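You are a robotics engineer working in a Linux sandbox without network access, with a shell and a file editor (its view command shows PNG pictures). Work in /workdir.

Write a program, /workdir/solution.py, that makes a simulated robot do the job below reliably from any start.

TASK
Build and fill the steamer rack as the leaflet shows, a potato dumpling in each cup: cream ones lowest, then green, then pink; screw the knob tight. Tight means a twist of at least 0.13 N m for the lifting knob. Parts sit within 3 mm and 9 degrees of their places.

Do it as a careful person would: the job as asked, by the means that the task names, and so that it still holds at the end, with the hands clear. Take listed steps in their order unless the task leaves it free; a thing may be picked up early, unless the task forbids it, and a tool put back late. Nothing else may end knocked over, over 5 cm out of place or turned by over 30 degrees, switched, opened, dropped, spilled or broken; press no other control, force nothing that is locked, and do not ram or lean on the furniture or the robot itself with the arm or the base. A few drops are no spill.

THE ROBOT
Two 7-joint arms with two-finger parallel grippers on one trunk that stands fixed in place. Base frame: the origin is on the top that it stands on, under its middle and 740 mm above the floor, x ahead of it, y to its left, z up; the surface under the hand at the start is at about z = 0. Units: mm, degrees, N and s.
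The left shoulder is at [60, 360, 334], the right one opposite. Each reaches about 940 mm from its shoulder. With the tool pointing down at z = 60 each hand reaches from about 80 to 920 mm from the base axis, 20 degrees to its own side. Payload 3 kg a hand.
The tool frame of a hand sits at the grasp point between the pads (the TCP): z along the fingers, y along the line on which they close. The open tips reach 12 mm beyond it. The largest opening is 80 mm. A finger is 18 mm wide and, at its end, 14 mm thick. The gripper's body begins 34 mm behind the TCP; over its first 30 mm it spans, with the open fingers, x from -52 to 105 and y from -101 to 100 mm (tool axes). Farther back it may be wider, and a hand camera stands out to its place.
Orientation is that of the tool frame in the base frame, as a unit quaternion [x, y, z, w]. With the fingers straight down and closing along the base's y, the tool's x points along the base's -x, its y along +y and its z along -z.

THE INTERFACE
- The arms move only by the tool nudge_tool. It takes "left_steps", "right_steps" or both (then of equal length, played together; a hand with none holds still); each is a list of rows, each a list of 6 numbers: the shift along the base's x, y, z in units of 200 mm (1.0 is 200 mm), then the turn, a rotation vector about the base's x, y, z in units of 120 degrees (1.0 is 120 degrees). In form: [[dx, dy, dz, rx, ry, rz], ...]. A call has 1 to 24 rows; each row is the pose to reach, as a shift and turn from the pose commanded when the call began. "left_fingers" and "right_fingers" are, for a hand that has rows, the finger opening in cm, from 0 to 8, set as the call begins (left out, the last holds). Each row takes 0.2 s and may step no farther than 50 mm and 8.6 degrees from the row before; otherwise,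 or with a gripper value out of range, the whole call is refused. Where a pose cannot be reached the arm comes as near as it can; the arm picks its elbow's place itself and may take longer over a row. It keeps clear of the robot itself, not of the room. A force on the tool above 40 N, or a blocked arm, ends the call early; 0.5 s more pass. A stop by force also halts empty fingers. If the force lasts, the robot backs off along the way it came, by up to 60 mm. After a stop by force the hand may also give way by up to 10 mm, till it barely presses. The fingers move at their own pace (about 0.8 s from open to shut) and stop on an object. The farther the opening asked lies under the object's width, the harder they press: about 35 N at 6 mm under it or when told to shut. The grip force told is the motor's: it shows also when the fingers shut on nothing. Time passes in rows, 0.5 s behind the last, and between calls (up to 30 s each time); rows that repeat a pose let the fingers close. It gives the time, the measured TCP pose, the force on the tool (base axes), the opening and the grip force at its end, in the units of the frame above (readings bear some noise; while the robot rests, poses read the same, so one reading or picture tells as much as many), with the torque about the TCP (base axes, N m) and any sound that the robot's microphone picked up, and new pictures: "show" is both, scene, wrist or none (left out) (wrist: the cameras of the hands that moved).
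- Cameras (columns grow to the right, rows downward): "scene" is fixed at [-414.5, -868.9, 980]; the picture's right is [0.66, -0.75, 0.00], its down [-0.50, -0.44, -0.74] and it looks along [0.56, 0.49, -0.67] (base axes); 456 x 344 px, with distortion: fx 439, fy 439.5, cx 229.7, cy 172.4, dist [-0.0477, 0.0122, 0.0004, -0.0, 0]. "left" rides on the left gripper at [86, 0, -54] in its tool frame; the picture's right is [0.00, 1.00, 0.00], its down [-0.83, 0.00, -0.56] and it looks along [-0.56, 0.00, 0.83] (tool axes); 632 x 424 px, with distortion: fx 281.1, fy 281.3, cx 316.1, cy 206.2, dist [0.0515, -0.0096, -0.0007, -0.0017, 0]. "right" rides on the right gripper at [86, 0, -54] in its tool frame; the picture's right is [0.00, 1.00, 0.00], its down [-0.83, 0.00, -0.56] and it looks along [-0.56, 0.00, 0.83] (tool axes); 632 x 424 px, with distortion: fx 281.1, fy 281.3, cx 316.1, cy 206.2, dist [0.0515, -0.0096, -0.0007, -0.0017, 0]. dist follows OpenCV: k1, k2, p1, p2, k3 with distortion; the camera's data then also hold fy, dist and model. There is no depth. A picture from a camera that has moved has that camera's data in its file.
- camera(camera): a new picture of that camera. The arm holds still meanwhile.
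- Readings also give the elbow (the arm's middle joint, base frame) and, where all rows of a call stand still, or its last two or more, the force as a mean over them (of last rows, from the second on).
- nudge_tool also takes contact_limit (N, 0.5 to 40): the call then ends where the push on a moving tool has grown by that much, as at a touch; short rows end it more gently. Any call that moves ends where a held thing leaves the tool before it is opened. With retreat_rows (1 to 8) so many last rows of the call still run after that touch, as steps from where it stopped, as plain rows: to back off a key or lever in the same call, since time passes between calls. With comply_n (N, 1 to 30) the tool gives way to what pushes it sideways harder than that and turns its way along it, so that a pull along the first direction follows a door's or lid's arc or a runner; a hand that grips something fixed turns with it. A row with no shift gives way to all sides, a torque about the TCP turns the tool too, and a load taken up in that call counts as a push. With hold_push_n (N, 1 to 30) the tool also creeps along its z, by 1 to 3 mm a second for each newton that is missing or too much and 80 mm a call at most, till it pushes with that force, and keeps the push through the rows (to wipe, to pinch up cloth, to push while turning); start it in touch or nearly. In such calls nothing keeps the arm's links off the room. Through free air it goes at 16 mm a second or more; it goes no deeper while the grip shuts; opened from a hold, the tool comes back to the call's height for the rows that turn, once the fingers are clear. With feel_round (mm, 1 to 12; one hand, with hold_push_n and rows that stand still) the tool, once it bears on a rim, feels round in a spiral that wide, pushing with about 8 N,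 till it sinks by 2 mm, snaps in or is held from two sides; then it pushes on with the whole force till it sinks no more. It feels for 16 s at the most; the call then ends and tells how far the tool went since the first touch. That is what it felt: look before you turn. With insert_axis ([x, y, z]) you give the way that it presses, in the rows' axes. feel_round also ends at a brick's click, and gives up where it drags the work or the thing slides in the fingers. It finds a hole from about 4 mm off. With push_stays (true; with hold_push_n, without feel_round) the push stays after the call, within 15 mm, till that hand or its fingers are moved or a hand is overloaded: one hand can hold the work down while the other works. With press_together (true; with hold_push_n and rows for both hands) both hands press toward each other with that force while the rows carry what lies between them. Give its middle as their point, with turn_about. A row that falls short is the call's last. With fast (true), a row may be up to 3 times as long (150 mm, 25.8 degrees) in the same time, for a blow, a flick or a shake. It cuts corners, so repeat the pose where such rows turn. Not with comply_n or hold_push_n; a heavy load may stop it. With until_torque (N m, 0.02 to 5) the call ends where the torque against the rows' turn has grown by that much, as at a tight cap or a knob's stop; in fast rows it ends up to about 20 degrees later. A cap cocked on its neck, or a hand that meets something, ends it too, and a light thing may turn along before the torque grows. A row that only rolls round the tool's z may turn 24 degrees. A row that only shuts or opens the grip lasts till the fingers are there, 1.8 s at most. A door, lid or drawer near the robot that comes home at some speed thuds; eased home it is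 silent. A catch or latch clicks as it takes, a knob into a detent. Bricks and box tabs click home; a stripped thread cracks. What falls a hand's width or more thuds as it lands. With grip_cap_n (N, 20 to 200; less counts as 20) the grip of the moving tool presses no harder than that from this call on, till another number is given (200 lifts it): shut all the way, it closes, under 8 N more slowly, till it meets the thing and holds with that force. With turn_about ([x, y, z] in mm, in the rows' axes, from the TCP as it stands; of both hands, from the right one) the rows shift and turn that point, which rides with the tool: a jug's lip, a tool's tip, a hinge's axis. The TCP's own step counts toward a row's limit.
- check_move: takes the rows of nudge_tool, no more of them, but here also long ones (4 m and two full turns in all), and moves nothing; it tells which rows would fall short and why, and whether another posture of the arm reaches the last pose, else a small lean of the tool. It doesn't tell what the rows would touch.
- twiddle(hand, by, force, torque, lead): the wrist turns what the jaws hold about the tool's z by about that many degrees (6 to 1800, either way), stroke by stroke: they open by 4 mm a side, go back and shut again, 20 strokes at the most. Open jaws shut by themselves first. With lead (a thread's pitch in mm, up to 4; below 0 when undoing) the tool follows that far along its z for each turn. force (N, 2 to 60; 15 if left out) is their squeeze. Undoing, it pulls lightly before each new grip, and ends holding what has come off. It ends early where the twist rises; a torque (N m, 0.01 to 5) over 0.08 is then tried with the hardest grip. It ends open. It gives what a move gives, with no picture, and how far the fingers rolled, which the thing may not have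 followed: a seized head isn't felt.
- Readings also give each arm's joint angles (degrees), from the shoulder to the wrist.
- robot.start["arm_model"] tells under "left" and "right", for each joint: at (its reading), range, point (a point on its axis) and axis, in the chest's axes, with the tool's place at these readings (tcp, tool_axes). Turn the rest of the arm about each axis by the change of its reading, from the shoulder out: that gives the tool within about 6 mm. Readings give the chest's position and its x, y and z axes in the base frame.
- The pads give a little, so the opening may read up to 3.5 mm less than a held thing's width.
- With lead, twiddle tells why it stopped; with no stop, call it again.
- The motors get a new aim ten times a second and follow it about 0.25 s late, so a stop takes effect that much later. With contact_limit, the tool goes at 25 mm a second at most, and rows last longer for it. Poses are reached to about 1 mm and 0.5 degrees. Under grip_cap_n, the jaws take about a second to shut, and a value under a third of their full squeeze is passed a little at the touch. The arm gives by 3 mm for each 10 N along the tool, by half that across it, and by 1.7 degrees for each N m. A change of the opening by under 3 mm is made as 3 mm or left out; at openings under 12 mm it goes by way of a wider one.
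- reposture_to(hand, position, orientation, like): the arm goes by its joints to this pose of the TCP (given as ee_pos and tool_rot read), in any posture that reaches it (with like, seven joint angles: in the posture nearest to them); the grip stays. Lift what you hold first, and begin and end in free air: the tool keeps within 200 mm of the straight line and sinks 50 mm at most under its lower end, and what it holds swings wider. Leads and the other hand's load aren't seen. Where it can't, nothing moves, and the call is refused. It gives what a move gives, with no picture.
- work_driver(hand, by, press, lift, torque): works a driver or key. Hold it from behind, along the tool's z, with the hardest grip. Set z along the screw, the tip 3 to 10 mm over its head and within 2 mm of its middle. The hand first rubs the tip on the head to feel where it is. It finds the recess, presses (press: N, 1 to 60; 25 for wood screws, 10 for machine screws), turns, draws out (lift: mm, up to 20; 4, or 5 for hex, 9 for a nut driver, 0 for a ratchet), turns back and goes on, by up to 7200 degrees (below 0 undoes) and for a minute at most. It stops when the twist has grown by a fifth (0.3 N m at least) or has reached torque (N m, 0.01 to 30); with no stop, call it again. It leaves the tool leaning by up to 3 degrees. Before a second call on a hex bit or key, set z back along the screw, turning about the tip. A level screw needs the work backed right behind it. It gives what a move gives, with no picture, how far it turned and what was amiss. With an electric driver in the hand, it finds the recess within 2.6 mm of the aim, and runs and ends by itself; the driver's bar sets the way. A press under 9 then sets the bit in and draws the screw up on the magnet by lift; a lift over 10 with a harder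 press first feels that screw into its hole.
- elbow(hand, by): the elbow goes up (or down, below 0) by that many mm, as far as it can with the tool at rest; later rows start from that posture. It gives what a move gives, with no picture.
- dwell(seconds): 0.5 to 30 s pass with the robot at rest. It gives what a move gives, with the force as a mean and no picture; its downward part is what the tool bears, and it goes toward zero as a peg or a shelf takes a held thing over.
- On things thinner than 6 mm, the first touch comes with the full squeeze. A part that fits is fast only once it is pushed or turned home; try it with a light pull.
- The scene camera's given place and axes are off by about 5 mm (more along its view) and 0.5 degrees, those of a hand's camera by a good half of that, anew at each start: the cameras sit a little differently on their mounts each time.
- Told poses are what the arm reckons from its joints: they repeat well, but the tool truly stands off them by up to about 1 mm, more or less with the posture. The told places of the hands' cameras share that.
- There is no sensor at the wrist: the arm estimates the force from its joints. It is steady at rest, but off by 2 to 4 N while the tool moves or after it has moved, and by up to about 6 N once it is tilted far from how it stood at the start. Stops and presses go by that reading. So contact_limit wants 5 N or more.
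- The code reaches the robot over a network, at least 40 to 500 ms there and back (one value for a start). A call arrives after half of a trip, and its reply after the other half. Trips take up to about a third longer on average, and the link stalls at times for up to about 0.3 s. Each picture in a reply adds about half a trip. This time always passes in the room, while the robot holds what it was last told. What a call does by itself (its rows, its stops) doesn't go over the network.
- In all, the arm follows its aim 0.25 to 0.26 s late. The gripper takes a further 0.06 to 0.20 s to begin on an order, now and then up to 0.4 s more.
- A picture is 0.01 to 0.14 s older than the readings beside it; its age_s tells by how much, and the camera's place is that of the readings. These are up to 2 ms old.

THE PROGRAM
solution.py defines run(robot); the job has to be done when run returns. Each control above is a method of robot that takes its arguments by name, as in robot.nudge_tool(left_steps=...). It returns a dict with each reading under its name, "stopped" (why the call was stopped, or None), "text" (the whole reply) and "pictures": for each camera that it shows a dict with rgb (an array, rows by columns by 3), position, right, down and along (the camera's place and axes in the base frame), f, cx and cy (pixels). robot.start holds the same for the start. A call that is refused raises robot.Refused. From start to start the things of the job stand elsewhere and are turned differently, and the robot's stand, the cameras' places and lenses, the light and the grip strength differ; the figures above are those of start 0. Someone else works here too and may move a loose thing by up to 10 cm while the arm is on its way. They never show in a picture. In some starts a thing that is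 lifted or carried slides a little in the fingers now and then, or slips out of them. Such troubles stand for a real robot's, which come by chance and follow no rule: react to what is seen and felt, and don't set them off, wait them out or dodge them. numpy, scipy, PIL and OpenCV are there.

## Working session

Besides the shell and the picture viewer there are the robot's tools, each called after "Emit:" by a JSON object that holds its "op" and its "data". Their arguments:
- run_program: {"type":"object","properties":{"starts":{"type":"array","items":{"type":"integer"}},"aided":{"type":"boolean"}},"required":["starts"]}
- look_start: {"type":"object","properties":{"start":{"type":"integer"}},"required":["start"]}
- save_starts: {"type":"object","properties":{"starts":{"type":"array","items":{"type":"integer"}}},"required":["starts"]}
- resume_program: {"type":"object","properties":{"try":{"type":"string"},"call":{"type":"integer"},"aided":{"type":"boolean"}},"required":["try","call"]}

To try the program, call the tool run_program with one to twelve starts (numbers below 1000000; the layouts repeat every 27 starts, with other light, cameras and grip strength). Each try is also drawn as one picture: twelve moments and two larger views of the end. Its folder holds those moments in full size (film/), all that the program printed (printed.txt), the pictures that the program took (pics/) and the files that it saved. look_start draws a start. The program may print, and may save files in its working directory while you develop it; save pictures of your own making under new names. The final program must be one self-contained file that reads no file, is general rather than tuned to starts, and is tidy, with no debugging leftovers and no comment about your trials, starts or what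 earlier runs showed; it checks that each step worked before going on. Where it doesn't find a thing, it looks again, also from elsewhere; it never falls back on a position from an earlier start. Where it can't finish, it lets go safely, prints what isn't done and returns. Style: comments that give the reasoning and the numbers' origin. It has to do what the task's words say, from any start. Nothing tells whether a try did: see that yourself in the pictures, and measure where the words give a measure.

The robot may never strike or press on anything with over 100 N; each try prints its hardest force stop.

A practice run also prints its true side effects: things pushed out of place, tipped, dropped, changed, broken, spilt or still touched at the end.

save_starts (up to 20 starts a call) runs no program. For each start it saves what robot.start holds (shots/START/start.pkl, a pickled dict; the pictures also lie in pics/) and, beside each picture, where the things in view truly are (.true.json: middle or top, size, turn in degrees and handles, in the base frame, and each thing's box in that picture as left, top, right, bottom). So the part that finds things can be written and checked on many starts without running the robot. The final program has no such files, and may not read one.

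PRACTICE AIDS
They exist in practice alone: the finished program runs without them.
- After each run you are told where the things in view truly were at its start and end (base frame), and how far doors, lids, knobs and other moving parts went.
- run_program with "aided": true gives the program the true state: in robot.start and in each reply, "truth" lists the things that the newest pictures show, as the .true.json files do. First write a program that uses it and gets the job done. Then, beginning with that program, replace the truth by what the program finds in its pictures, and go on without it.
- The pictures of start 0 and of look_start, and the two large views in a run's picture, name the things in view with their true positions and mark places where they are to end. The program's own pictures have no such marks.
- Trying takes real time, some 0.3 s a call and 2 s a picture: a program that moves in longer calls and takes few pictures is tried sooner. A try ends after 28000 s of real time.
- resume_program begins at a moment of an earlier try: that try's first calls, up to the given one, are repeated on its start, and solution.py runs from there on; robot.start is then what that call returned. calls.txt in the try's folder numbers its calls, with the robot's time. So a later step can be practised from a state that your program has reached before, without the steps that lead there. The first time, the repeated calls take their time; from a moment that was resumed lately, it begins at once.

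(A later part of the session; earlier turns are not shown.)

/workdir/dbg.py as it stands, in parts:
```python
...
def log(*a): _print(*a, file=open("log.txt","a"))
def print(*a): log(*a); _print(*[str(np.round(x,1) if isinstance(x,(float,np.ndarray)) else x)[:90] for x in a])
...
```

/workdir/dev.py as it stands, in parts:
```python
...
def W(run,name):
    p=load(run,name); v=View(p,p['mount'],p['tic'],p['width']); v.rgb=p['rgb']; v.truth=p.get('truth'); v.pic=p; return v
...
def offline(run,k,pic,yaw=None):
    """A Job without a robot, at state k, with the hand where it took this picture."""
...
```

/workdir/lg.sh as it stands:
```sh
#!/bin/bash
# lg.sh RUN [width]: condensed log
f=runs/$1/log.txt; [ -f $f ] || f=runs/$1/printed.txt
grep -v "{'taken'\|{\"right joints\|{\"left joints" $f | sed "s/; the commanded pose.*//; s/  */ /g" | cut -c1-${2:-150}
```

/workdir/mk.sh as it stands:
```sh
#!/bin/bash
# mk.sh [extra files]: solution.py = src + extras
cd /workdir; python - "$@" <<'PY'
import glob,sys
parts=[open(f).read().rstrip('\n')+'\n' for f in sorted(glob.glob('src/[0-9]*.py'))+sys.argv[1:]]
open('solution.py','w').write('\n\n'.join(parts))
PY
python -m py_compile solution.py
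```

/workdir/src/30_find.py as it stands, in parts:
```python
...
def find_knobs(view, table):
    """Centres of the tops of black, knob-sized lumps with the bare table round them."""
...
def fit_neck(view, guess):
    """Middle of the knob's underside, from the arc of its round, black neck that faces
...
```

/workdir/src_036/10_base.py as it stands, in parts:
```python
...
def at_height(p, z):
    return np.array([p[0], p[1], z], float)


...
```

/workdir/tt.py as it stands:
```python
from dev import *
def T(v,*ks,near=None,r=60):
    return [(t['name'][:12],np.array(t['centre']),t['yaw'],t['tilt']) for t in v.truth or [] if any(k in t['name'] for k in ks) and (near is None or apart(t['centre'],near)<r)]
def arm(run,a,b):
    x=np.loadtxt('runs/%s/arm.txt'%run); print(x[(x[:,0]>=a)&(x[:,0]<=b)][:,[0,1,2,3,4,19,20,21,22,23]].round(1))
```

View /workdir/v/a.png

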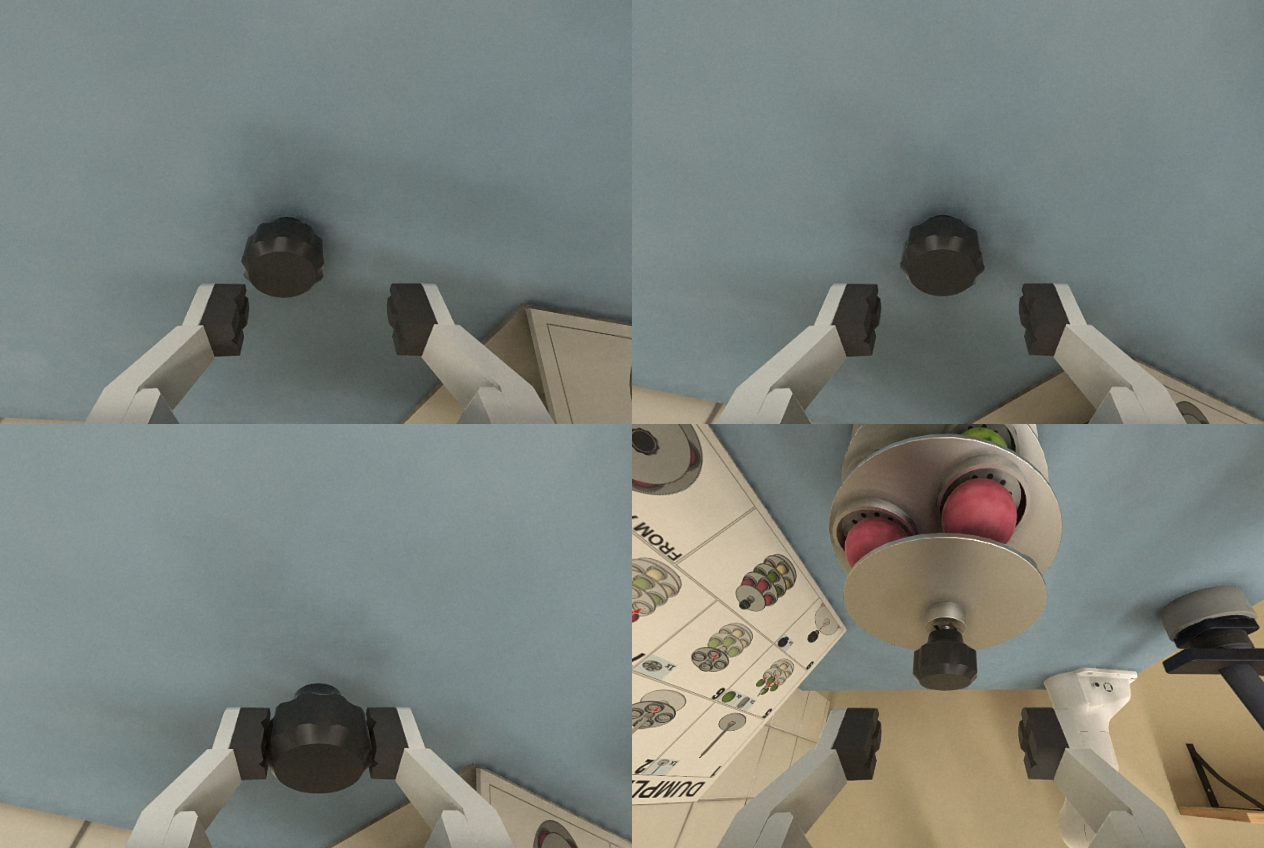

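```bash
cd /workdir; cat > t35.py <<'EOF'
from tt import *
tab=offline('036_start88',30,'196').table
for run,n,k in (('036_start88','196',30),('036_start88','205',30),('036_start90','159',24)):
    v=W(run,n); tab=offline(run,k,n).table
    c=find_knobs(v,tab); print(v.tcp,c,[fit_neck(v,at_height(x,0)) for x in c])
EOF
python t35.py | cut -c1-400; grep -h -i "knob" runs/036_start88/*.txt | grep -v "^#\|^ " | head -5; ls runs/036_start88 | grep -v pkl
```

```text
[ 565.73 -482.6    53.3 ] [] []
[ 569.   -494.53   52.76] [array([ 570.79, -497.7 ,   27.  ])] [array([ 573.17, -496.18,    0.  ])]
[464.1  -18.67  52.38] [array([463.46, -20.67,  27.  ])] [array([464.91, -17.48,   0.  ])]
Looking again: the knob is not where it was
Looking again: the knob is not where it was
arm.txt
calls.txt
film
film.png
log.txt
pics
printed.txt
solution.py
```

```bash
cd /workdir; cat > t36.py <<'EOF'
import glob,re,os,numpy as np
for d in sorted(glob.glob('runs/0[23]*')+glob.glob('runs/04*')):
    n=int(d[5:8])
    if n not in (22,28,31,32,35,36) and n<42: continue
    f=d+'/log.txt' if os.path.exists(d+'/log.txt') else d+'/printed.txt'
    if not os.path.exists(f): continue
    L=open(f).read().split('\n'); step=''; steps=0; out=[]
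    A=np.loadtxt(d+'/arm.txt') if os.path.exists(d+'/arm.txt') else None
    for l in L:
        if l.startswith('#'): step=l.split()[2]; steps+=1
        m=re.match(r'\s*! (\d+) (\w+) ([\d.]+) (.*)',l)
        if m and ('held thing' in m[4] or 'thud' in m[4]):
            c=int(m[1]); s=''
            if A is not None:
                i=np.flatnonzero(A[:,0]==c)
                if len(i): i=i[0]; s='z %.0f->%.0f dxy %.0f w %.1f->%.1f'%(A[i-1,4],A[i,4],np.hypot(*(A[i,2:4]-A[i-1,2:4])),A[i-1,19],A[i,19])
            row=re.search(r'row (\d+)',m[4])
            out.append('   %s call %d %s %s %s'%(step,c,'row '+row[1] if row else '', 'thud' if 'thud' in m[4] else '',s))
    print(d[5:],steps,'steps'); 
    for o in out:
        if not any(k in o for k in ('cream','green','pink')) or 'thud' in o or n>=35: print(o)
EOF
python t36.py | head -70
```

```text
022_start29 0 steps
028_start30 44 steps
028_start37 9 steps
028_start38 19 steps
028_start53 27 steps
   lid call 547 row 5  
031_start30 0 steps
032_start54 37 steps
032_start55 13 steps
032_start57 7 steps
032_start58 24 steps
032_start59 48 steps
   lid call 785 row 7 thud z 55->216 dxy 0 w 24.1->0.0
   lid call 827 row 4  z 19->53 dxy 0 w 24.1->0.0
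032_start60 23 steps
032_start62 8 steps
032_start64 39 steps
032_start65 20 steps
032_start68 35 steps
   lid call 585 row 6 thud z 55->177 dxy 1 w 24.1->0.0
032_start73 26 steps
032_start80 37 steps
   tube call 99 row 6  z 24->58 dxy 0 w 21.4->0.0
035_start88 45 steps
035_start90 26 steps
036_start88 34 steps
   pink call 613  thud z 68->225 dxy 97 w 37.0->36.6
   lid call 703 row 7 thud z 54->217 dxy 1 w 24.2->0.0
   lid call 745 row 4  z 20->54 dxy 0 w 24.3->0.0
036_start90 26 steps
```

```bash
cd /workdir; ./mk.sh dbg.py
```

```text
(no output)
```

Emit:
{"op": "run_program", "data": {"starts": [93,94,96,97,98,99,101,102,103,104,105,106], "aided": true}}

```text
start 93: the program ran to its end; ended at 1480 s after 830 calls; force stops 0; side effects: none; picture: runs/042_start93/film.png
truly, at the start (base frame, mm): steamer foot middle [378.0, -217.0, 94.0], turned -78.0 degrees; plain dumpling middle [227.0, -615.0, 25.0], turned -85.0 degrees; plain dumpling middle [370.0, -601.0, 25.0], turned -85.0 degrees; plain dumpling middle [299.0, -608.0, 25.0], turned -85.0 degrees; plain dumpling middle [214.0, -479.0, 25.0], turned -85.0 degrees; steamer tray middle [276.0, -30.0, 9.0], turned -84.0 degrees; spacer tube middle [244.0, -160.0, 14.0], turned -81.0 degrees; spinach dumpling middle [364.0, -533.0, 25.0], turned -85.0 degrees; spinach dumpling middle [351.0, -398.0, 25.0], turned -85.0 degrees; spinach dumpling middle [220.0, -547.0, 25.0], turned -85.0 degrees; spinach dumpling middle [292.0, -540.0, 25.0], turned -85.0 degrees; steamer tray middle [491.0, -21.0, 9.0], turned -102.0 degrees; spacer tube middle [188.0, -165.0, 14.0], turned -98.0 degrees; beet dumpling middle [286.0, -472.0, 25.0], turned -85.0 degrees; beet dumpling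 middle [357.0, -465.0, 25.0], turned -85.0 degrees; beet dumpling middle [207.0, -411.0, 25.0], turned -85.0 degrees
truly, at the end (base frame, mm): steamer tray middle [397.0, -219.0, 79.0], turned -157.0 degrees; steamer tray middle [397.0, -218.0, 33.0], turned -159.0 degrees; beet dumpling middle [381.0, -261.0, 133.0], turned -160.0 degrees; beet dumpling middle [355.0, -202.0, 133.0], turned 36.0 degrees; steamer tray middle [397.0, -219.0, 125.0], turned -67.0 degrees; drip cover middle [397.0, -218.0, 169.0], turned -67.0 degrees; lifting knob middle [397.0, -218.0, 190.0], turned -164.0 degrees; steamer leaflet middle [703.0, -110.0, 133.0], turned -92.0 degrees
Looking again: no dumpling can be brought to an empty cup
Looking again: a cup is empty again
Looking again: no dumpling can be brought to an empty cup
Looking again: no dumpling can be brought to an empty cup
Looking again: no dumpling can be brought to an empty cup

start 94: the program ran to its end; ended at 1549 s after 913 calls; force stops 0; side effects: none; picture: runs/042_start94/film.png
truly, at the start (base frame, mm): steamer foot middle [345.0, -219.0, 94.0], turned -113.0 degrees; plain dumpling middle [255.0, -600.0, 25.0], turned -87.0 degrees; plain dumpling middle [399.0, -592.0, 25.0], turned -87.0 degrees; plain dumpling middle [327.0, -596.0, 25.0], turned -87.0 degrees; plain dumpling middle [248.0, -464.0, 25.0], turned -87.0 degrees; steamer tray middle [248.0, -20.0, 9.0], turned -82.0 degrees; spacer tube middle [167.0, -185.0, 14.0], turned -59.0 degrees; spinach dumpling middle [395.0, -524.0, 25.0], turned -87.0 degrees; spinach dumpling middle [388.0, -389.0, 25.0], turned -87.0 degrees; spinach dumpling middle [252.0, -532.0, 25.0], turned -87.0 degrees;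 spinach dumpling middle [323.0, -528.0, 25.0], turned -87.0 degrees; steamer tray middle [436.0, -8.0, 9.0], turned -94.0 degrees; spacer tube middle [213.0, -154.0, 14.0], turned -95.0 degrees; beet dumpling middle [320.0, -460.0, 25.0], turned -87.0 degrees; beet dumpling middle [392.0, -456.0, 25.0], turned -87.0 degrees; beet dumpling middle [244.0, -396.0, 25.0], turned -87.0 degrees
truly, at the end (base frame, mm): steamer tray middle [388.0, -201.0, 33.0], turned -64.0 degrees; steamer tray middle [387.0, -201.0, 79.0], turned -63.0 degrees; beet dumpling middle [403.0, -157.0, 133.0], turned -44.0 degrees; beet dumpling middle [345.0, -185.0, 133.0], turned 17.0 degrees; steamer tray middle [387.0, -201.0, 125.0], turned 26.0 degrees; drip cover middle [387.0, -201.0, 169.0], turned -154.0 degrees; lifting knob middle [387.0, -200.0, 190.0], turned -176.0 degrees; steamer leaflet middle [672.0, -201.0, 133.0], turned -92.0 degrees
Looking again: a move was cut short: stopped in row 5 (right hand): the held thing left the tool; the com
Looking again: a move was cut short: stopped in row 4 (right hand): the held thing left the tool; the com
Looking again: no dumpling can be brought to an empty cup

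start 96: the program ran to its end; ended at 1252 s after 726 calls; force stops 0; side effects: none; picture: runs/042_start96/film.png
truly, at the start (base frame, mm): steamer foot middle [377.0, -229.0, 94.0], turned -108.0 degrees; plain dumpling middle [250.0, -588.0, 25.0], turned -89.0 degrees; plain dumpling middle [394.0, -584.0, 25.0], turned -89.0 degrees; plain dumpling middle [322.0, -586.0, 25.0], turned -89.0 degrees; plain dumpling middle [247.0, -452.0, 25.0], turned -89.0 degrees; steamer tray middle [267.0, -16.0, 9.0], turned -86.0 degrees; spinach dumpling middle [393.0, -516.0, 25.0], turned -89.0 degrees; spinach dumpling middle [390.0, -380.0, 25.0], turned -89.0 degrees; spinach dumpling middle [249.0, -520.0, 25.0], turned -89.0 degrees; spinach dumpling middle [321.0, -518.0, 25.0], turned -89.0 degrees; steamer tray middle [460.0, -10.0, 9.0], turned -104.0 degrees; spacer tube middle [258.0, -197.0, 14.0], turned -89.0 degrees; beet dumpling middle [319.0, -450.0, 25.0], turned -89.0 degrees; beet dumpling middle [391.0, -448.0, 25.0], turned -89.0 degrees; beet dumpling middle [246.0, -384.0, 25.0], turned -89.0 degrees; beet dumpling middle [318.0, -382.0, 25.0], turned -89.0 degrees
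truly, at the end (base frame, mm): steamer foot middle [379.0, -204.0, 94.0], turned -64.0 degrees; plain dumpling middle [423.0, -219.0, 41.0], turned -51.0 degrees; plain dumpling middle [333.0, -189.0, 41.0], turned 40.0 degrees; plain dumpling middle [363.0, -249.0, 41.0], turned -115.0 degrees; steamer tray middle [379.0, -204.0, 79.0], turned -153.0 degrees; spacer tube middle [378.0, -204.0, 148.0], turned -138.0 degrees; spinach dumpling middle [332.0, -190.0, 87.0], turned -24.0 degrees; spinach dumpling middle [364.0, -249.0, 87.0], turned -114.0 degrees; spinach dumpling middle [422.0, -218.0, 87.0], turned -66.0 degrees; steamer tray middle [379.0, -204.0, 33.0], turned -154.0 degrees; beet dumpling middle [332.0, -189.0, 133.0], turned 13.0 degrees; beet dumpling middle [363.0, -249.0, 133.0], turned -157.0 degrees; beet dumpling middle [421.0, -220.0, 133.0], turned -74.0 degrees; steamer tray middle [378.0, -204.0, 125.0], turned -64.0 degrees; drip cover middle [378.0, -204.0, 169.0], turned -155.0 degrees; lifting knob middle [379.0, -204.0, 190.0], turned 179.0 degrees
Looking again: no dumpling can be brought to an empty cup

start 97: the program ran to its end; ended at 645 s after 448 calls; force stops 0; side effects: none; picture: runs/042_start97/film.png
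truly, at the start (base frame, mm): steamer foot middle [321.0, -235.0, 94.0], turned -88.0 degrees; plain dumpling middle [351.0, -601.0, 25.0], turned -101.0 degrees; plain dumpling middle [280.0, -588.0, 25.0], turned -101.0 degrees; plain dumpling middle [235.0, -440.0, 25.0], turned -101.0 degrees; steamer tray middle [226.0, -25.0, 9.0], turned -97.0 degrees; spacer tube middle [223.0, -147.0, 14.0], turned -94.0 degrees; spinach dumpling middle [364.0, -534.0, 25.0], turned -101.0 degrees; spinach dumpling middle [390.0, -401.0, 25.0], turned -101.0 degrees; spinach dumpling middle [223.0, -507.0, 25.0], turned -101.0 degrees; spinach dumpling middle [293.0, -521.0, 25.0], turned -101.0 degrees; steamer tray middle [464.0, -65.0, 9.0], turned -92.0 degrees; spacer tube middle [216.0, -195.0, 14.0], turned -75.0 degrees; beet dumpling middle [306.0, -454.0, 25.0], turned -101.0 degrees; beet dumpling middle [377.0, -468.0, 25.0], turned -101.0 degrees; beet dumpling middle [248.0, -374.0, 25.0], turned -101.0 degrees; beet dumpling middle [319.0, -387.0, 25.0], turned -101.0 degrees
truly, at the end (base frame, mm): steamer foot middle [393.0, -239.0, 94.0], turned -70.0 degrees; plain dumpling middle [436.0, -257.0, 42.0], turned -131.0 degrees; plain dumpling middle [416.0, -197.0, 42.0], turned 28.0 degrees; plain dumpling middle [353.0, -220.0, 42.0], turned 37.0 degrees; plain dumpling middle [235.0, -440.0, 25.0], turned -101.0 degrees; steamer tray middle [226.0, -25.0, 9.0], turned -97.0 degrees; spacer tube middle [223.0, -147.0, 14.0], turned -94.0 degrees; spinach dumpling middle [364.0, -534.0, 25.0], turned -101.0 degrees; spinach dumpling middle [390.0, -401.0, 25.0], turned -101.0 degrees; spinach dumpling middle [223.0, -507.0, 25.0], turned -101.0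 degrees; spinach dumpling middle [293.0, -521.0, 25.0], turned -101.0 degrees; steamer tray middle [393.0, -239.0, 33.0], turned -160.0 degrees; spacer tube middle [216.0, -195.0, 14.0], turned -75.0 degrees; beet dumpling middle [306.0, -454.0, 25.0], turned -101.0 degrees; beet dumpling middle [377.0, -468.0, 25.0], turned -101.0 degrees; beet dumpling middle [248.0, -374.0, 25.0], turned -101.0 degrees
Looking again: no dumpling can be brought to an empty cup
Looking again: no dumpling can be brought to an empty cup
Looking again: no dumpling can be brought to an empty cup
Looking again: no dumpling can be brought to an empty cup
Looking again: no dumpling can be brought to an empty cup
Looking again: no dumpling can be brought to an empty cup
Looking again: no dumpling can be brought to an empty cup
Looking again: no dumpling can be brought to an empty cup
Looking again: no dumpling can be brought to an empty cup
Looking again: no dumpling can be brought to an empty cup
Looking again: no dumpling can be brought to an empty cup
Looking again: no dumpling can be brought to an empty cup
Not done: the leaflet's steps from the cream dumpling on.

start 98: the program ran to its end; ended at 1606 s after 848 calls; force stops 0; side effects: none; picture: runs/042_start98/film.png
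truly, at the start (base frame, mm): steamer foot middle [329.0, -236.0, 94.0], turned -97.0 degrees; plain dumpling middle [239.0, -597.0, 25.0], turned -84.0 degrees; plain dumpling middle [382.0, -581.0, 25.0], turned -84.0 degrees; plain dumpling middle [311.0, -589.0, 25.0], turned -84.0 degrees; plain dumpling middle [224.0, -462.0, 25.0], turned -84.0 degrees; steamer tray middle [263.0, -35.0, 9.0], turned -91.0 degrees; spacer tube middle [173.0, -172.0, 14.0], turned -96.0 degrees; spinach dumpling middle [375.0, -513.0, 25.0], turned -84.0 degrees; spinach dumpling middle [360.0, -378.0, 25.0], turned -84.0 degrees; spinach dumpling middle [232.0, -529.0, 25.0], turned -84.0 degrees; spinach dumpling middle [303.0, -521.0, 25.0], turned -84.0 degrees; steamer tray middle [454.0, -26.0, 9.0], turned -111.0 degrees; spacer tube middle [216.0, -202.0, 14.0], turned -90.0 degrees; beet dumpling middle [296.0, -454.0, 25.0], turned -84.0 degrees; beet dumpling middle [367.0, -446.0, 25.0], turned -84.0 degrees; beet dumpling middle [217.0, -394.0, 25.0], turned -84.0 degrees
truly, at the end (base frame, mm): steamer tray middle [361.0, -193.0, 33.0], turned -155.0 degrees; steamer tray middle [361.0, -193.0, 79.0], turned -150.0 degrees; beet dumpling middle [371.0, -147.0, 133.0], turned -36.0 degrees; beet dumpling middle [348.0, -240.0, 133.0], turned -157.0 degrees; beet dumpling middle [313.0, -181.0, 133.0], turned 42.0 degrees; steamer tray middle [361.0, -193.0, 125.0], turned -60.0 degrees; drip cover middle [361.0, -193.0, 169.0], turned -150.0 degrees; lifting knob middle [361.0, -193.0, 190.0], turned 126.0 degrees; steamer leaflet middle [695.0, -226.0, 133.0], turned -92.0 degrees
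Looking again: no dumpling can be brought to an empty cup
Looking again: a move was cut short: stopped in row 3 (right hand): the held thing left the tool; the com

start 99: the program ran to its end; ended at 1450 s after 767 calls; force stops 0; side effects: none; picture: runs/042_start99/film.png
truly, at the start (base frame, mm): steamer foot middle [370.0, -237.0, 94.0], turned -87.0 degrees; plain dumpling middle [230.0, -582.0, 25.0], turned -90.0 degrees; plain dumpling middle [374.0, -583.0, 25.0], turned -90.0 degrees; plain dumpling middle [302.0, -582.0, 25.0], turned -90.0 degrees; plain dumpling middle [230.0, -446.0, 25.0], turned -90.0 degrees; steamer tray middle [275.0, -20.0, 9.0], turned -82.0 degrees; spacer tube middle [163.0, -180.0, 14.0], turned -99.0 degrees; spinach dumpling middle [374.0, -515.0, 25.0], turned -90.0 degrees; spinach dumpling middle [374.0, -379.0, 25.0], turned -90.0 degrees; spinach dumpling middle [230.0, -514.0, 25.0], turned -90.0 degrees; spinach dumpling middle [302.0, -514.0, 25.0], turned -90.0 degrees; steamer tray middle [458.0, -10.0, 9.0], turned -98.0 degrees; spacer tube middle [245.0, -195.0, 14.0], turned -79.0 degrees; beet dumpling middle [302.0, -446.0, 25.0], turned -90.0 degrees; beet dumpling middle [374.0, -447.0, 25.0], turned -90.0 degrees; beet dumpling middle [230.0, -378.0, 25.0], turned -90.0 degrees
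truly, at the end (base frame, mm): steamer foot middle [388.0, -197.0, 94.0], turned -64.0 degrees; plain dumpling middle [345.0, -184.0, 41.0], turned 37.0 degrees; steamer tray middle [388.0, -198.0, 79.0], turned -154.0 degrees; spinach dumpling middle [346.0, -184.0, 87.0], turned -19.0 degrees; steamer tray middle [388.0, -198.0, 33.0], turned -154.0 degrees; beet dumpling middle [404.0, -155.0, 133.0], turned -48.0 degrees; beet dumpling middle [347.0, -183.0, 133.0], turned 44.0 degrees; steamer tray middle [388.0, -198.0, 125.0], turned -64.0 degrees; drip cover middle [388.0, -198.0, 169.0], turned -155.0 degrees; lifting knob middle [388.0, -197.0, 190.0], turned -107.0 degrees; steamer leaflet middle [677.0, -317.0, 133.0], turned -93.0 degrees
Looking again: no dumpling can be brought to an empty cup
Looking again: no dumpling can be brought to an empty cup

start 101: the program ran to its end; ended at 1557 s after 896 calls; force stops 0; side effects: none; picture: runs/042_start101/film.png
truly, at the start (base frame, mm): steamer foot middle [386.0, -217.0, 94.0], turned -103.0 degrees; plain dumpling middle [229.0, -582.0, 25.0], turned -93.0 degrees; plain dumpling middle [373.0, -590.0, 25.0], turned -93.0 degrees; plain dumpling middle [301.0, -586.0, 25.0], turned -93.0 degrees; plain dumpling middle [236.0, -446.0, 25.0], turned -93.0 degrees; steamer tray middle [246.0, -22.0, 9.0], turned -93.0 degrees; spacer tube middle [247.0, -149.0, 14.0], turned -72.0 degrees; spinach dumpling middle [376.0, -522.0, 25.0], turned -93.0 degrees; spinach dumpling middle [384.0, -386.0, 25.0], turned -93.0 degrees; spinach dumpling middle [233.0, -514.0, 25.0], turned -93.0 degrees; spinach dumpling middle [305.0, -518.0, 25.0], turned -93.0 degrees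; steamer tray middle [473.0, -7.0, 9.0], turned -92.0 degrees; spacer tube middle [217.0, -200.0, 14.0], turned -98.0 degrees; beet dumpling middle [308.0, -450.0, 25.0], turned -93.0 degrees; beet dumpling middle [380.0, -454.0, 25.0], turned -93.0 degrees; beet dumpling middle [240.0, -378.0, 25.0], turned -93.0 degrees
truly, at the end (base frame, mm): steamer foot middle [407.0, -192.0, 94.0], turned -64.0 degrees; plain dumpling middle [392.0, -234.0, 41.0], turned -172.0 degrees; plain dumpling middle [364.0, -177.0, 41.0], turned -43.0 degrees; steamer tray middle [407.0, -192.0, 79.0], turned -154.0 degrees; spinach dumpling middle [365.0, -177.0, 87.0], turned -11.0 degrees; spinach dumpling middle [393.0, -235.0, 87.0], turned -152.0 degrees; steamer tray middle [407.0, -191.0, 33.0], turned -154.0 degrees; beet dumpling middle [453.0, -209.0, 133.0], turned -64.0 degrees; beet dumpling middle [365.0, -177.0, 133.0], turned 27.0 degrees; beet dumpling middle [392.0, -236.0, 133.0], turned 177.0 degrees; steamer tray middle [407.0, -192.0, 125.0], turned -64.0 degrees; drip cover middle [407.0, -192.0, 169.0], turned -154.0 degrees; lifting knob middle [407.0, -192.0, 190.0], turned -163.0 degrees; steamer leaflet middle [708.0, -94.0, 133.0], turned -90.0 degrees
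Looking again: no dumpling can be brought to an empty cup
Looking again: the cream dumpling is not where it was
Looking again: a cup is empty again
Looking again: no loose cream dumpling is in sight
Looking again: no dumpling can be brought to an empty cup
Looking again: the knob is not where it was
Looking again: no loose knob is in sight

start 102: the program ran to its end; ended at 1772 s after 997 calls; force stops 0; side effects: none; picture: runs/042_start102/film.png
truly, at the start (base frame, mm): steamer foot middle [361.0, -192.0, 94.0], turned -88.0 degrees; plain dumpling middle [217.0, -616.0, 25.0], turned -90.0 degrees; plain dumpling middle [361.0, -616.0, 25.0], turned -90.0 degrees; plain dumpling middle [289.0, -616.0, 25.0], turned -90.0 degrees; plain dumpling middle [217.0, -480.0, 25.0], turned -90.0 degrees; steamer tray middle [275.0, -20.0, 9.0], turned -82.0 degrees; spacer tube middle [199.0, -149.0, 14.0], turned -76.0 degrees; spinach dumpling middle [361.0, -548.0, 25.0], turned -90.0 degrees; spinach dumpling middle [361.0, -412.0, 25.0], turned -90.0 degrees; spinach dumpling middle [217.0, -548.0, 25.0], turned -90.0 degrees; spinach dumpling middle [289.0, -548.0, 25.0], turned -90.0 degrees; steamer tray middle [460.0, -10.0, 9.0], turned -104.0 degrees; spacer tube middle [249.0, -145.0, 14.0], turned -106.0 degrees; beet dumpling middle [289.0, -480.0, 25.0], turned -90.0 degrees; beet dumpling middle [361.0, -480.0, 25.0], turned -90.0 degrees; beet dumpling middle [217.0, -412.0, 25.0], turned -90.0 degrees
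truly, at the end (base frame, mm): steamer foot middle [370.0, -167.0, 94.0], turned -58.0 degrees; steamer tray middle [370.0, -167.0, 33.0], turned -148.0 degrees; steamer tray middle [370.0, -167.0, 79.0], turned -147.0 degrees; beet dumpling middle [383.0, -121.0, 133.0], turned -37.0 degrees; beet dumpling middle [327.0, -153.0, 133.0], turned 68.0 degrees; steamer tray middle [370.0, -167.0, 125.0], turned -58.0 degrees; drip cover middle [370.0, -167.0, 169.0], turned -148.0 degrees; lifting knob middle [370.0, -167.0, 190.0], turned 160.0 degrees; steamer leaflet middle [691.0, -173.0, 133.0], turned -87.0 degrees
Looking again: no dumpling can be brought to an empty cup
Looking again: no dumpling can be brought to an empty cup
Looking again: the pink dumpling is not in the fingers as it was
Looking again: no dumpling can be brought to an empty cup
Looking again: the knob is not in the fingers as it was

start 103: the program ran to its end; ended at 1556 s after 849 calls; force stops 0; side effects: none; picture: runs/042_start103/film.png
truly, at the start (base frame, mm): steamer foot middle [375.0, -206.0, 94.0], turned -93.0 degrees; plain dumpling middle [224.0, -588.0, 25.0], turned -99.0 degrees; plain dumpling middle [367.0, -610.0, 25.0], turned -99.0 degrees; plain dumpling middle [296.0, -599.0, 25.0], turned -99.0 degrees; plain dumpling middle [245.0, -453.0, 25.0], turned -99.0 degrees; steamer tray middle [228.0, -17.0, 9.0], turned -85.0 degrees; spacer tube middle [181.0, -155.0, 14.0], turned -66.0 degrees; spinach dumpling middle [377.0, -543.0, 25.0], turned -99.0 degrees; spinach dumpling middle [398.0, -408.0, 25.0], turned -99.0 degrees; spinach dumpling middle [235.0, -521.0, 25.0], turned -99.0 degrees; spinach dumpling middle [306.0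, -532.0, 25.0], turned -99.0 degrees; steamer tray middle [453.0, -23.0, 9.0], turned -100.0 degrees; spacer tube middle [249.0, -215.0, 14.0], turned -82.0 degrees; beet dumpling middle [316.0, -464.0, 25.0], turned -99.0 degrees; beet dumpling middle [388.0, -475.0, 25.0], turned -99.0 degrees; beet dumpling middle [256.0, -386.0, 25.0], turned -99.0 degrees
truly, at the end (base frame, mm): steamer tray middle [407.0, -215.0, 79.0], turned -67.0 degrees; steamer tray middle [407.0, -215.0, 33.0], turned -157.0 degrees; beet dumpling middle [426.0, -170.0, 133.0], turned -58.0 degrees; beet dumpling middle [388.0, -256.0, 133.0], turned 174.0 degrees; beet dumpling middle [365.0, -195.0, 133.0], turned 34.0 degrees; steamer tray middle [407.0, -215.0, 125.0], turned -68.0 degrees; drip cover middle [407.0, -215.0, 169.0], turned -67.0 degrees; lifting knob middle [407.0, -215.0, 190.0], turned 106.0 degrees; steamer leaflet middle [706.0, -103.0, 133.0], turned -88.0 degrees
Looking again: the rack has been moved
Looking again: the cream dumpling is not in the fingers as it was
Looking again: no dumpling can be brought to an empty cup

start 104: the program ran to its end; ended at 1444 s after 874 calls; force stops 0; side effects: none; picture: runs/042_start104/film.png
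truly, at the start (base frame, mm): steamer foot middle [387.0, -215.0, 94.0], turned -114.0 degrees; plain dumpling middle [267.0, -606.0, 25.0], turned -80.0 degrees; plain dumpling middle [409.0, -582.0, 25.0], turned -80.0 degrees; plain dumpling middle [338.0, -594.0, 25.0], turned -80.0 degrees; plain dumpling middle [244.0, -472.0, 25.0], turned -80.0 degrees; steamer tray middle [237.0, -25.0, 9.0], turned -97.0 degrees; spacer tube middle [174.0, -229.0, 14.0], turned -88.0 degrees; spinach dumpling middle [398.0, -515.0, 25.0], turned -80.0 degrees; spinach dumpling middle [375.0, -381.0, 25.0], turned -80.0 degrees; spinach dumpling middle [256.0, -539.0, 25.0], turned -80.0 degrees; spinach dumpling middle [327.0, -527.0, 25.0], turned -80.0 degrees; steamer tray middle [424.0, -18.0, 9.0], turned -90.0 degrees; spacer tube middle [246.0, -191.0, 14.0], turned -81.0 degrees; beet dumpling middle [315.0, -460.0, 25.0], turned -80.0 degrees; beet dumpling middle [386.0, -448.0, 25.0], turned -80.0 degrees; beet dumpling middle [233.0, -405.0, 25.0], turned -80.0 degrees
truly, at the end (base frame, mm): steamer foot middle [378.0, -204.0, 94.0], turned -154.0 degrees; plain dumpling middle [333.0, -184.0, 41.0], turned 48.0 degrees; plain dumpling middle [393.0, -157.0, 41.0], turned 46.0 degrees; steamer tray middle [378.0, -204.0, 33.0], turned -64.0 degrees; spinach dumpling middle [393.0, -158.0, 87.0], turned -37.0 degrees; spinach dumpling middle [334.0, -186.0, 87.0], turned -24.0 degrees; steamer tray middle [378.0, -203.0, 79.0], turned -153.0 degrees; beet dumpling middle [393.0, -157.0, 133.0], turned -20.0 degrees; beet dumpling middle [333.0, -186.0, 133.0], turned 19.0 degrees; beet dumpling middle [360.0, -247.0, 133.0], turned -142.0 degrees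; steamer tray middle [377.0, -204.0, 125.0], turned -64.0 degrees; drip cover middle [378.0, -204.0, 169.0], turned -155.0 degrees; lifting knob middle [378.0, -204.0, 190.0], turned 125.0 degrees; steamer leaflet middle [710.0, -194.0, 133.0], turned -90.0 degrees
Looking again: no dumpling can be brought to an empty cup
Looking again: no dumpling can be brought to an empty cup
Looking again: no dumpling can be brought to an empty cup
Looking again: the post was not found

start 105: the program ran to its end; ended at 1488 s after 914 calls; force stops 0; side effects: none; picture: runs/042_start105/film.png
truly, at the start (base frame, mm): steamer foot middle [357.0, -237.0, 94.0], turned -95.0 degrees; plain dumpling middle [261.0, -571.0, 25.0], turned -89.0 degrees; plain dumpling middle [405.0, -569.0, 25.0], turned -89.0 degrees; plain dumpling middle [333.0, -570.0, 25.0], turned -89.0 degrees; plain dumpling middle [260.0, -435.0, 25.0], turned -89.0 degrees; steamer tray middle [258.0, -27.0, 9.0], turned -97.0 degrees; spinach dumpling middle [404.0, -501.0, 25.0], turned -89.0 degrees; spinach dumpling middle [403.0, -365.0, 25.0], turned -89.0 degrees; spinach dumpling middle [260.0, -503.0, 25.0], turned -89.0 degrees; spinach dumpling middle [332.0, -502.0, 25.0], turned -89.0 degrees; steamer tray middle [472.0, -6.0, 9.0], turned -88.0 degrees; beet dumpling middle [332.0, -434.0, 25.0], turned -89.0 degrees; beet dumpling middle [404.0, -433.0, 25.0], turned -89.0 degrees; beet dumpling middle [259.0, -367.0, 25.0], turned -89.0 degrees; beet dumpling middle [331.0, -366.0, 25.0], turned -89.0 degrees; steamer tray middle [267.0, 185.0, 9.0], turned -66.0 degrees
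truly, at the end (base frame, mm): steamer foot middle [362.0, -192.0, 94.0], turned -62.0 degrees; plain dumpling middle [347.0, -236.0, 41.0], turned -113.0 degrees; steamer tray middle [362.0, -193.0, 33.0], turned -152.0 degrees; spinach dumpling middle [319.0, -180.0, 87.0], turned -32.0 degrees; spinach dumpling middle [349.0, -236.0, 87.0], turned -130.0 degrees; steamer tray middle [362.0, -193.0, 79.0], turned -150.0 degrees; beet dumpling middle [320.0, -178.0, 133.0], turned 11.0 degrees; beet dumpling middle [378.0, -148.0, 133.0], turned -44.0 degrees; beet dumpling middle [347.0, -236.0, 133.0], turned -144.0 degrees; steamer tray middle [362.0, -193.0, 125.0], turned -62.0 degrees; drip cover middle [362.0, -193.0, 169.0], turned -152.0 degrees; lifting knob middle [362.0, -192.0, 190.0], turned 124.0 degrees; steamer leaflet middle [698.0, -123.0, 133.0], turned -90.0 degrees
Looking again: no dumpling can be brought to an empty cup
Looking again: no dumpling can be brought to an empty cup
Looking again: no dumpling can be brought to an empty cup
Looking again: no dumpling can be brought to an empty cup
Looking again: no dumpling can be brought to an empty cup
Looking again: there is no room to take the knob
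Looking again: the knob is not in the fingers as it was

start 106: the program ran to its end; ended at 1536 s after 931 calls; force stops 0; side effects: none; picture: runs/042_start106/film.png
truly, at the start (base frame, mm): steamer foot middle [384.0, -230.0, 94.0], turned -88.0 degrees; plain dumpling middle [219.0, -607.0, 25.0], turned -93.0 degrees; plain dumpling middle [363.0, -614.0, 25.0], turned -93.0 degrees; plain dumpling middle [291.0, -610.0, 25.0], turned -93.0 degrees; plain dumpling middle [227.0, -471.0, 25.0], turned -93.0 degrees; steamer tray middle [256.0, -25.0, 9.0], turned -86.0 degrees; spacer tube middle [225.0, -137.0, 14.0], turned -86.0 degrees; spinach dumpling middle [367.0, -546.0, 25.0], turned -93.0 degrees; spinach dumpling middle [374.0, -411.0, 25.0], turned -93.0 degrees; spinach dumpling middle [223.0, -539.0, 25.0], turned -93.0 degrees; spinach dumpling middle [295.0, -543.0, 25.0], turned -93.0 degrees; steamer tray middle [447.0, -34.0, 9.0], turned -101.0 degrees; spacer tube middle [265.0, -189.0, 14.0], turned -67.0 degrees; beet dumpling middle [299.0, -475.0, 25.0], turned -93.0 degrees; beet dumpling middle [370.0, -478.0, 25.0], turned -93.0 degrees; beet dumpling middle [230.0, -403.0, 25.0], turned -93.0 degrees
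truly, at the end (base frame, mm): steamer foot middle [404.0, -238.0, 94.0], turned -69.0 degrees; steamer tray middle [404.0, -238.0, 33.0], turned -159.0 degrees; steamer tray middle [405.0, -238.0, 125.0], turned -69.0 degrees; drip cover middle [404.0, -238.0, 169.0], turned -159.0 degrees; lifting knob middle [404.0, -238.0, 190.0], turned 131.0 degrees; steamer leaflet middle [688.0, -106.0, 133.0], turned -92.0 degrees
Looking again: no dumpling can be brought to an empty cup
Looking again: a cup is empty again
Looking again: no dumpling can be brought to an empty cup
Looking again: no dumpling can be brought to an empty cup
Looking again: no dumpling can be brought to an empty cup
Looking again: no dumpling can be brought to an empty cup
```

```bash
cd /workdir; for s in 93 94 96 97 98 99; do echo == $s; ./lg.sh 042_start$s 110 | grep -B1 "Looking again: no dump" | grep -v "^--\|Looking" | head -4; done; ./lg.sh 042_start97 120 | grep -v "in hand\|dots\|rings\|post" | sed -n 20,75p
```

```text
== 93
# 5 cream call 179 pic 39 t 284.9 cpu 29
# 10 cream call 280 pic 64 t 444.9 cpu 49
# 12 cream call 301 pic 71 t 472.8 cpu 55
# 25 pink call 693 pic 150 t 1104.3 cpu 106
== 94
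# 11 cream call 336 pic 79 t 481.6 cpu 54
== 96
# 12 green call 384 pic 81 t 587.3 cpu 55
== 97
# 5 cream call 175 pic 38 t 279.8 cpu 31
# 7 cream call 196 pic 45 t 308.6 cpu 39
# 9 cream call 230 pic 56 t 346.4 cpu 47
# 12 cream call 277 pic 68 t 419.3 cpu 56
== 98
# 18 pink call 617 pic 117 t 1076.9 cpu 75
== 99
# 7 cream call 222 pic 49 t 378.3 cpu 35
# 15 green call 440 pic 93 t 748.9 cpu 64
# 3 cream call 117 pic 28 t 178.2 cpu 19
 margins [6.75 7.79 7.44 7.85]
 plan 3 [ 210.3 -573.22 10. ] [ 209.83 -572.83 33.06 -40. -25. 0. ] [ 437.25 -258.12 64.18 -65. -25. 0. ]
 seen cream [ 210.9 -573.88 10. ] [ 0.61 -0.66 0. ] 0.0
 grip [ 210.44 -573.49 33.06 -40. -25. 0. ] [-0.04 -0.21 0.44] 37.0 0.9 8.38
 placed [-1.07 1.08 17.8 ]
# 4 cream call 145 pic 33 t 227.2 cpu 25
 margins [6.72 7.49 7.44]
 plan 0 [ 351.5 -601.79 10. ] [ 350.93 -601.58 33.06 -20. -25. 0. ] [ 415.32 -196.06 64.18 105. -25. 0. ]
 seen cream [ 352.76 -601.02 10. ] [1.26 0.78 0. ] 0.0
 grip [ 352.19 -600.81 33.06 -20. -25. 0. ] [ 0.51 -0.39 0.84] 37.4 1.2 8.38
 placed [-2.84 -0.57 17.8 ]
# 5 cream call 175 pic 38 t 279.8 cpu 31
Looking again: no dumpling can be brought to an empty cup
# 6 cream call 175 pic 38 t 279.8 cpu 33
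 cup cream 2.59
 cup cream 4.84
# 7 cream call 196 pic 45 t 308.6 cpu 39
Looking again: no dumpling can be brought to an empty cup
# 8 cream call 196 pic 45 t 308.6 cpu 41
 POST? None
 cup cream 2.89
 cup cream 4.81
# 9 cream call 230 pic 56 t 346.4 cpu 47
Looking again: no dumpling can be brought to an empty cup
# 10 cream call 230 pic 56 t 346.4 cpu 48
 cup cream 2.68
 cup cream 3.97
# 11 cream call 251 pic 63 t 373.8 cpu 53
 margins [6.72 7.43]
 plan 1 [ 280.63 -587.99 10. ] [ 280.06 -587.78 33.06 -20. -25. 0. ] [ 351.95 -217.74 64.18 115. -25. 0. ]
 seen cream [ 282.14 -587.46 10. ] [1.51 0.53 0. ] 0.0
 grip [ 281.57 -587.25 33.06 -20. -25. 0. ] [-0.07 0.15 0.24] 37.4 0.9 8.38
 placed [-1.94 -3.14 17.8 ]
# 12 cream call 277 pic 68 t 419.3 cpu 56
Looking again: no dumpling can be brought to an empty cup
# 13 cream call 277 pic 68 t 419.3 cpu 58
 cup cream 3.1
 cup cream 3.81
 cup cream 5.61
# 14 cream call 298 pic 75 t 447.0 cpu 63
Looking again: no dumpling can be brought to an empty cup
# 15 cream call 298 pic 75 t 447.0 cpu 64
 cup cream 2.97
 cup cream 5.07
 cup cream 6.11
# 16 cream call 319 pic 82 t 472.9 cpu 68
Looking again: no dumpling can be brought to an empty cup
# 17 cream call 319 pic 82 t 472.9 cpu 70
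 cup cream 2.93
 cup cream 5.88
 cup cream 4.65
# 18 cream call 340 pic 89 t 500.5 cpu 75
Looking again: no dumpling can be brought to an empty cup
# 19 cream call 340 pic 89 t 500.5 cpu 76
 cup cream 2.3
```

```bash
cd /workdir; cat t23.py; grep -h "placed" runs/042_*/log.txt | tr -d '[]' | awk '$2!="None"{print $2,$3}' > /tmp/pl.txt; python - <<'EOF'
import numpy as np
a=np.loadtxt('/tmp/pl.txt'); r=np.hypot(*a.T); print(len(a),a.mean(0),a.std(0),np.percentile(r,[25,50,75,90,100]),(r>2.4).mean())
EOF
grep -h "placed" runs/036_*/log.txt | tr -d '[]' | awk '$2!="None"{print $2,$3}' > /tmp/pl.txt; python - <<'EOF'
import numpy as np
a=np.loadtxt('/tmp/pl.txt'); r=np.hypot(*a.T); print(len(a),a.mean(0),a.std(0),np.percentile(r,[25,50,75,90,100]),(r>2.4).mean())
EOF
./lg.sh 042_start97 120 | sed -n '/^# 3 /,/^# 5 /p'; ./lg.sh 042_start97 120 | sed -n '/^# 11 /,/^# 12 /p'; grep -c loose runs/042_*/log.txt
```

```text
from dev import *
def offs(run):
    hist={}
    for f in sorted(glob.glob('runs/%s/[0-9][0-9][0-9].pkl'%run)):
        T=pickle.load(open(f,'rb')).get('truth') or []
        tr=[t for t in T if 'tray' in t['name'] and t['centre'][2]>25 and t['centre'][2]<130 and t['tilt']<2]
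        for d in T:
            if 'dumpling' not in d['name']: continue
            for t in tr:
                if abs(d['centre'][2]-t['centre'][2]-8.5)<3 and apart(d['centre'],t['centre'])<60:
                    cups=np.array(t['centre'])+CUPS@spin(t['yaw']).T; k=np.argmin([apart(c,d['centre']) for c in cups])
                    hist.setdefault((round(t['centre'][2]/46),k),[]).append((f[-7:-4],(np.array(d['centre'])-cups[k])[:2],d['tilt']))
    return hist
if __name__=='__main__':
  for r in sorted(glob.glob('runs/'+sys.argv[1]+'*')):
    h=offs(r[5:]); print(r[5:],' '.join('%.1f>%.1f'%(np.hypot(*v[0][1]),np.hypot(*v[-1][1])) for k,v in sorted(h.items())))
  for k,v in sorted(offs(sys.argv[2]).items())[:4]: print(k,[(a,*b.round().astype(int).tolist()) for a,b,c in v[::max(len(v)//8,1)]])
137 [-0.24445255 -0.52518248] [1.23050516 1.18034766] [1.00955436 1.46386475 2.15111599 2.63339365 4.27562861] 0.1678832116788321
24 [ 0.17625    -0.15708333] [0.93600575 0.95261692] [0.61950766 1.32727985 1.73207767 2.02022363 2.08278659] 0.0
# 3 cream call 117 pic 28 t 178.2 cpu 19
 margins [6.75 7.79 7.44 7.85]
 plan 3 [ 210.3 -573.22 10. ] [ 209.83 -572.83 33.06 -40. -25. 0. ] [ 437.25 -258.12 64.18 -65. -25. 0. ]
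 seen cream [ 210.9 -573.88 10. ] [ 0.61 -0.66 0. ] 0.0
 grip [ 210.44 -573.49 33.06 -40. -25. 0. ] [-0.04 -0.21 0.44] 37.0 0.9 8.38
 in hand [0.14 0.65 0. ] [0. 0. 0.]
 in hand [-0.12 -0.2 0. ] [0. 0. 0.]
 dots [-0.02 0.04 3.3 ]
 in hand [-0.11 -0.02 -0. ] [0. 0. 0.]
 low dots 7 [-0.2 0.26 0. ]
 placed [-1.07 1.08 17.8 ]
# 4 cream call 145 pic 33 t 227.2 cpu 25
 margins [6.72 7.49 7.44]
 plan 0 [ 351.5 -601.79 10. ] [ 350.93 -601.58 33.06 -20. -25. 0. ] [ 415.32 -196.06 64.18 105. -25. 0. ]
 seen cream [ 352.76 -601.02 10. ] [1.26 0.78 0. ] 0.0
 grip [ 352.19 -600.81 33.06 -20. -25. 0. ] [ 0.51 -0.39 0.84] 37.4 1.2 8.38
 in hand [-0.68 0.62 0. ] [0. 0. 0.]
 in hand [-0.13 -0.08 0. ] [0. 0. 0.]
 dots [-0.12 -0.03 3.3 ]
 in hand [ 0.4 -0.11 0. ] [0. 0. 0.]
 low dots 7 [-0.47 -0.03 0. ]
 placed [-2.84 -0.57 17.8 ]
# 5 cream call 175 pic 38 t 279.8 cpu 31
# 11 cream call 251 pic 63 t 373.8 cpu 53
 margins [6.72 7.43]
 plan 1 [ 280.63 -587.99 10. ] [ 280.06 -587.78 33.06 -20. -25. 0. ] [ 351.95 -217.74 64.18 115. -25. 0. ]
 seen cream [ 282.14 -587.46 10. ] [1.51 0.53 0. ] 0.0
 grip [ 281.57 -587.25 33.06 -20. -25. 0. ] [-0.07 0.15 0.24] 37.4 0.9 8.38
 in hand [0.42 0.71 0. ] [0. 0. 0.]
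 in hand [ 0.11 -0.17 0. ] [0. 0. 0.]
 dots [ 0.28 -1.09 3.3 ]
 in hand [-0.15 -0.12 0. ] [0. 0. 0.]
 low dots 7 [-0.32 -0.04 0. ]
 placed [-1.94 -3.14 17.8 ]
# 12 cream call 277 pic 68 t 419.3 cpu 56
runs/042_start101/log.txt:3
runs/042_start102/log.txt:5
runs/042_start103/log.txt:1
runs/042_start104/log.txt:4
runs/042_start105/log.txt:0
runs/042_start106/log.txt:3
runs/042_start93/log.txt:0
runs/042_start94/log.txt:4
runs/042_start96/log.txt:0
runs/042_start97/log.txt:0
runs/042_start98/log.txt:5
runs/042_start99/log.txt:1
```

```bash
cd /workdir; python t23.py 042 042_start97; python t23.py 036 036_start88 | head -2; python - <<'EOF'
from tt import *
arm('042_start97',166,176); arm('042_start97',268,278)
EOF
```

```text
042_start101 1.9>1.9 0.6>0.6 1.9>1.9 2.3>2.3 2.3>2.3 0.5>0.5 1.9>1.0 2.9>2.9
042_start102 3.2>2.6 1.1>1.1 4.4>4.4 3.5>3.5 2.6>2.6 1.8>1.8 1.3>1.3 2.6>2.6
042_start103 2.3>3.2 2.0>2.0 0.2>1.6 1.0>2.3 0.3>0.2 2.1>1.6 2.4>2.4 3.8>3.2
042_start104 0.5>1.4 2.2>2.2 4.6>4.6 2.4>2.4 2.4>2.4 0.4>0.4 0.4>0.4 1.7>2.6
042_start105 1.8>2.6 2.1>2.3 1.0>1.3 3.7>3.3 2.1>2.9 0.5>0.3 1.1>0.8 3.0>2.9 1.6>0.9 1.8>2.2 1.6>3.5 2.5>2.6
042_start106 2.4>2.4 1.9>0.8 1.9>2.7 3.4>4.6 0.1>0.8 0.1>0.8 2.0>3.3 2.8>2.9
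042_start93 1.3>1.5 1.9>1.9 2.2>1.5 3.5>2.6 2.6>3.4 0.8>2.0 1.2>1.6 2.6>2.1 0.8>0.8 1.0>1.0 2.1>2.1 3.0>2.6
042_start94 1.0>0.6 0.9>1.0 1.9>2.9 3.2>3.2 0.4>0.4 2.4>2.4 2.1>2.1 2.2>2.2
042_start96 0.5>0.6 0.9>0.9 1.4>1.6 1.4>1.3 0.4>0.4 2.2>2.2 1.6>1.6 2.5>2.0
042_start97 2.0>2.0 3.1>3.1 3.1>3.1
042_start98 0.5>0.9 0.6>1.6 2.3>2.3 1.7>2.6 0.3>0.8 0.8>0.8 1.3>1.3 2.2>2.2
042_start99 0.9>0.9 2.6>1.8 2.4>1.0 2.3>2.3 1.9>1.9 0.6>0.6 1.9>1.9 3.2>3.2
(1, np.int64(1)) [('033', 0, 2), ('045', 0, 2), ('055', 0, 2), ('068', 0, 2), ('078', 0, 2), ('089', 0, 2), ('099', 0, 2), ('110', 0, 2), ('120', 0, 2)]
(1, np.int64(2)) [('038', 3, -1), ('048', 3, -1), ('058', 3, -1), ('068', 3, -1), ('078', 3, -1), ('088', 3, -1), ('098', 3, -1), ('108', 3, -1), ('118', 3, -1)]
(1, np.int64(3)) [('068', 3, -1), ('075', 3, -1), ('082', 3, -1), ('089', 3, -1), ('096', 3, -1), ('103', 3, -1), ('110', 3, -1), ('117', 3, -1), ('124', 3, -1)]
036_start88 1.1>0.5 0.5>0.5 1.1>2.0 1.1>1.1 1.0>1.0 1.0>2.0 1.4>1.4 1.5>1.4
036_start90 2.5>2.2 1.3>1.8 1.1>0.4 2.2>1.2 1.2>1.2 0.7>1.3 1.2>1.2 1.2>1.8
[[ 166.   268.1  415.2 -194.    61.3   37.4    0.5    0.     1.5    2. ]
 [ 167.   269.3  414.3 -194.8   60.1   37.4    0.6    0.6    1.2    1.3]
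 [ 168.   270.6  414.3 -194.8   60.1   37.4    0.6    0.6    1.3    1.3]
 [ 169.   271.9  415.1 -194.1   60.    37.4    0.6   -0.2    0.1    0. ]
 [ 170.   273.1  415.1 -194.1   60.    37.4    0.6   -0.2    0.1    0.1]
 [ 171.   274.4  414.2 -194.3   60.4   37.4    0.9    0.4    1.     0.5]
 [ 172.   276.2  414.  -194.5   53.6   37.4    0.8   -1.4    3.3    0.5]
 [ 173.   278.1  414.1 -194.5   53.6   46.2    0.1   -1.4    3.3    0.8]
 [ 174.   279.8  414.1 -194.5   93.8   46.2    0.1    0.2    0.1    0.8]]
[[ 268.   408.1  351.6 -217.1  225.1   37.4    0.9   -2.1    0.9   -0.1]
 [ 270.   411.1  352.5 -218.6   83.5   37.4    1.1   -1.     0.1    2. ]
 [ 272.   413.1  352.9 -217.9   64.6   37.4    0.7   -0.6    0.7    2.1]
 [ 273.   414.3  352.4 -218.2   61.1   37.4    0.5   -1.7    0.7    1.5]
 [ 274.   416.2  352.6 -218.4   54.5   37.4    0.6    0.6    1.1    1.4]
 [ 275.   417.6  352.6 -218.5   54.5   46.2    0.1    0.6    1.1    1.7]
 [ 276.   419.3  352.7 -218.4   94.3   46.2    0.1   -0.3    0.5    0.8]]
```

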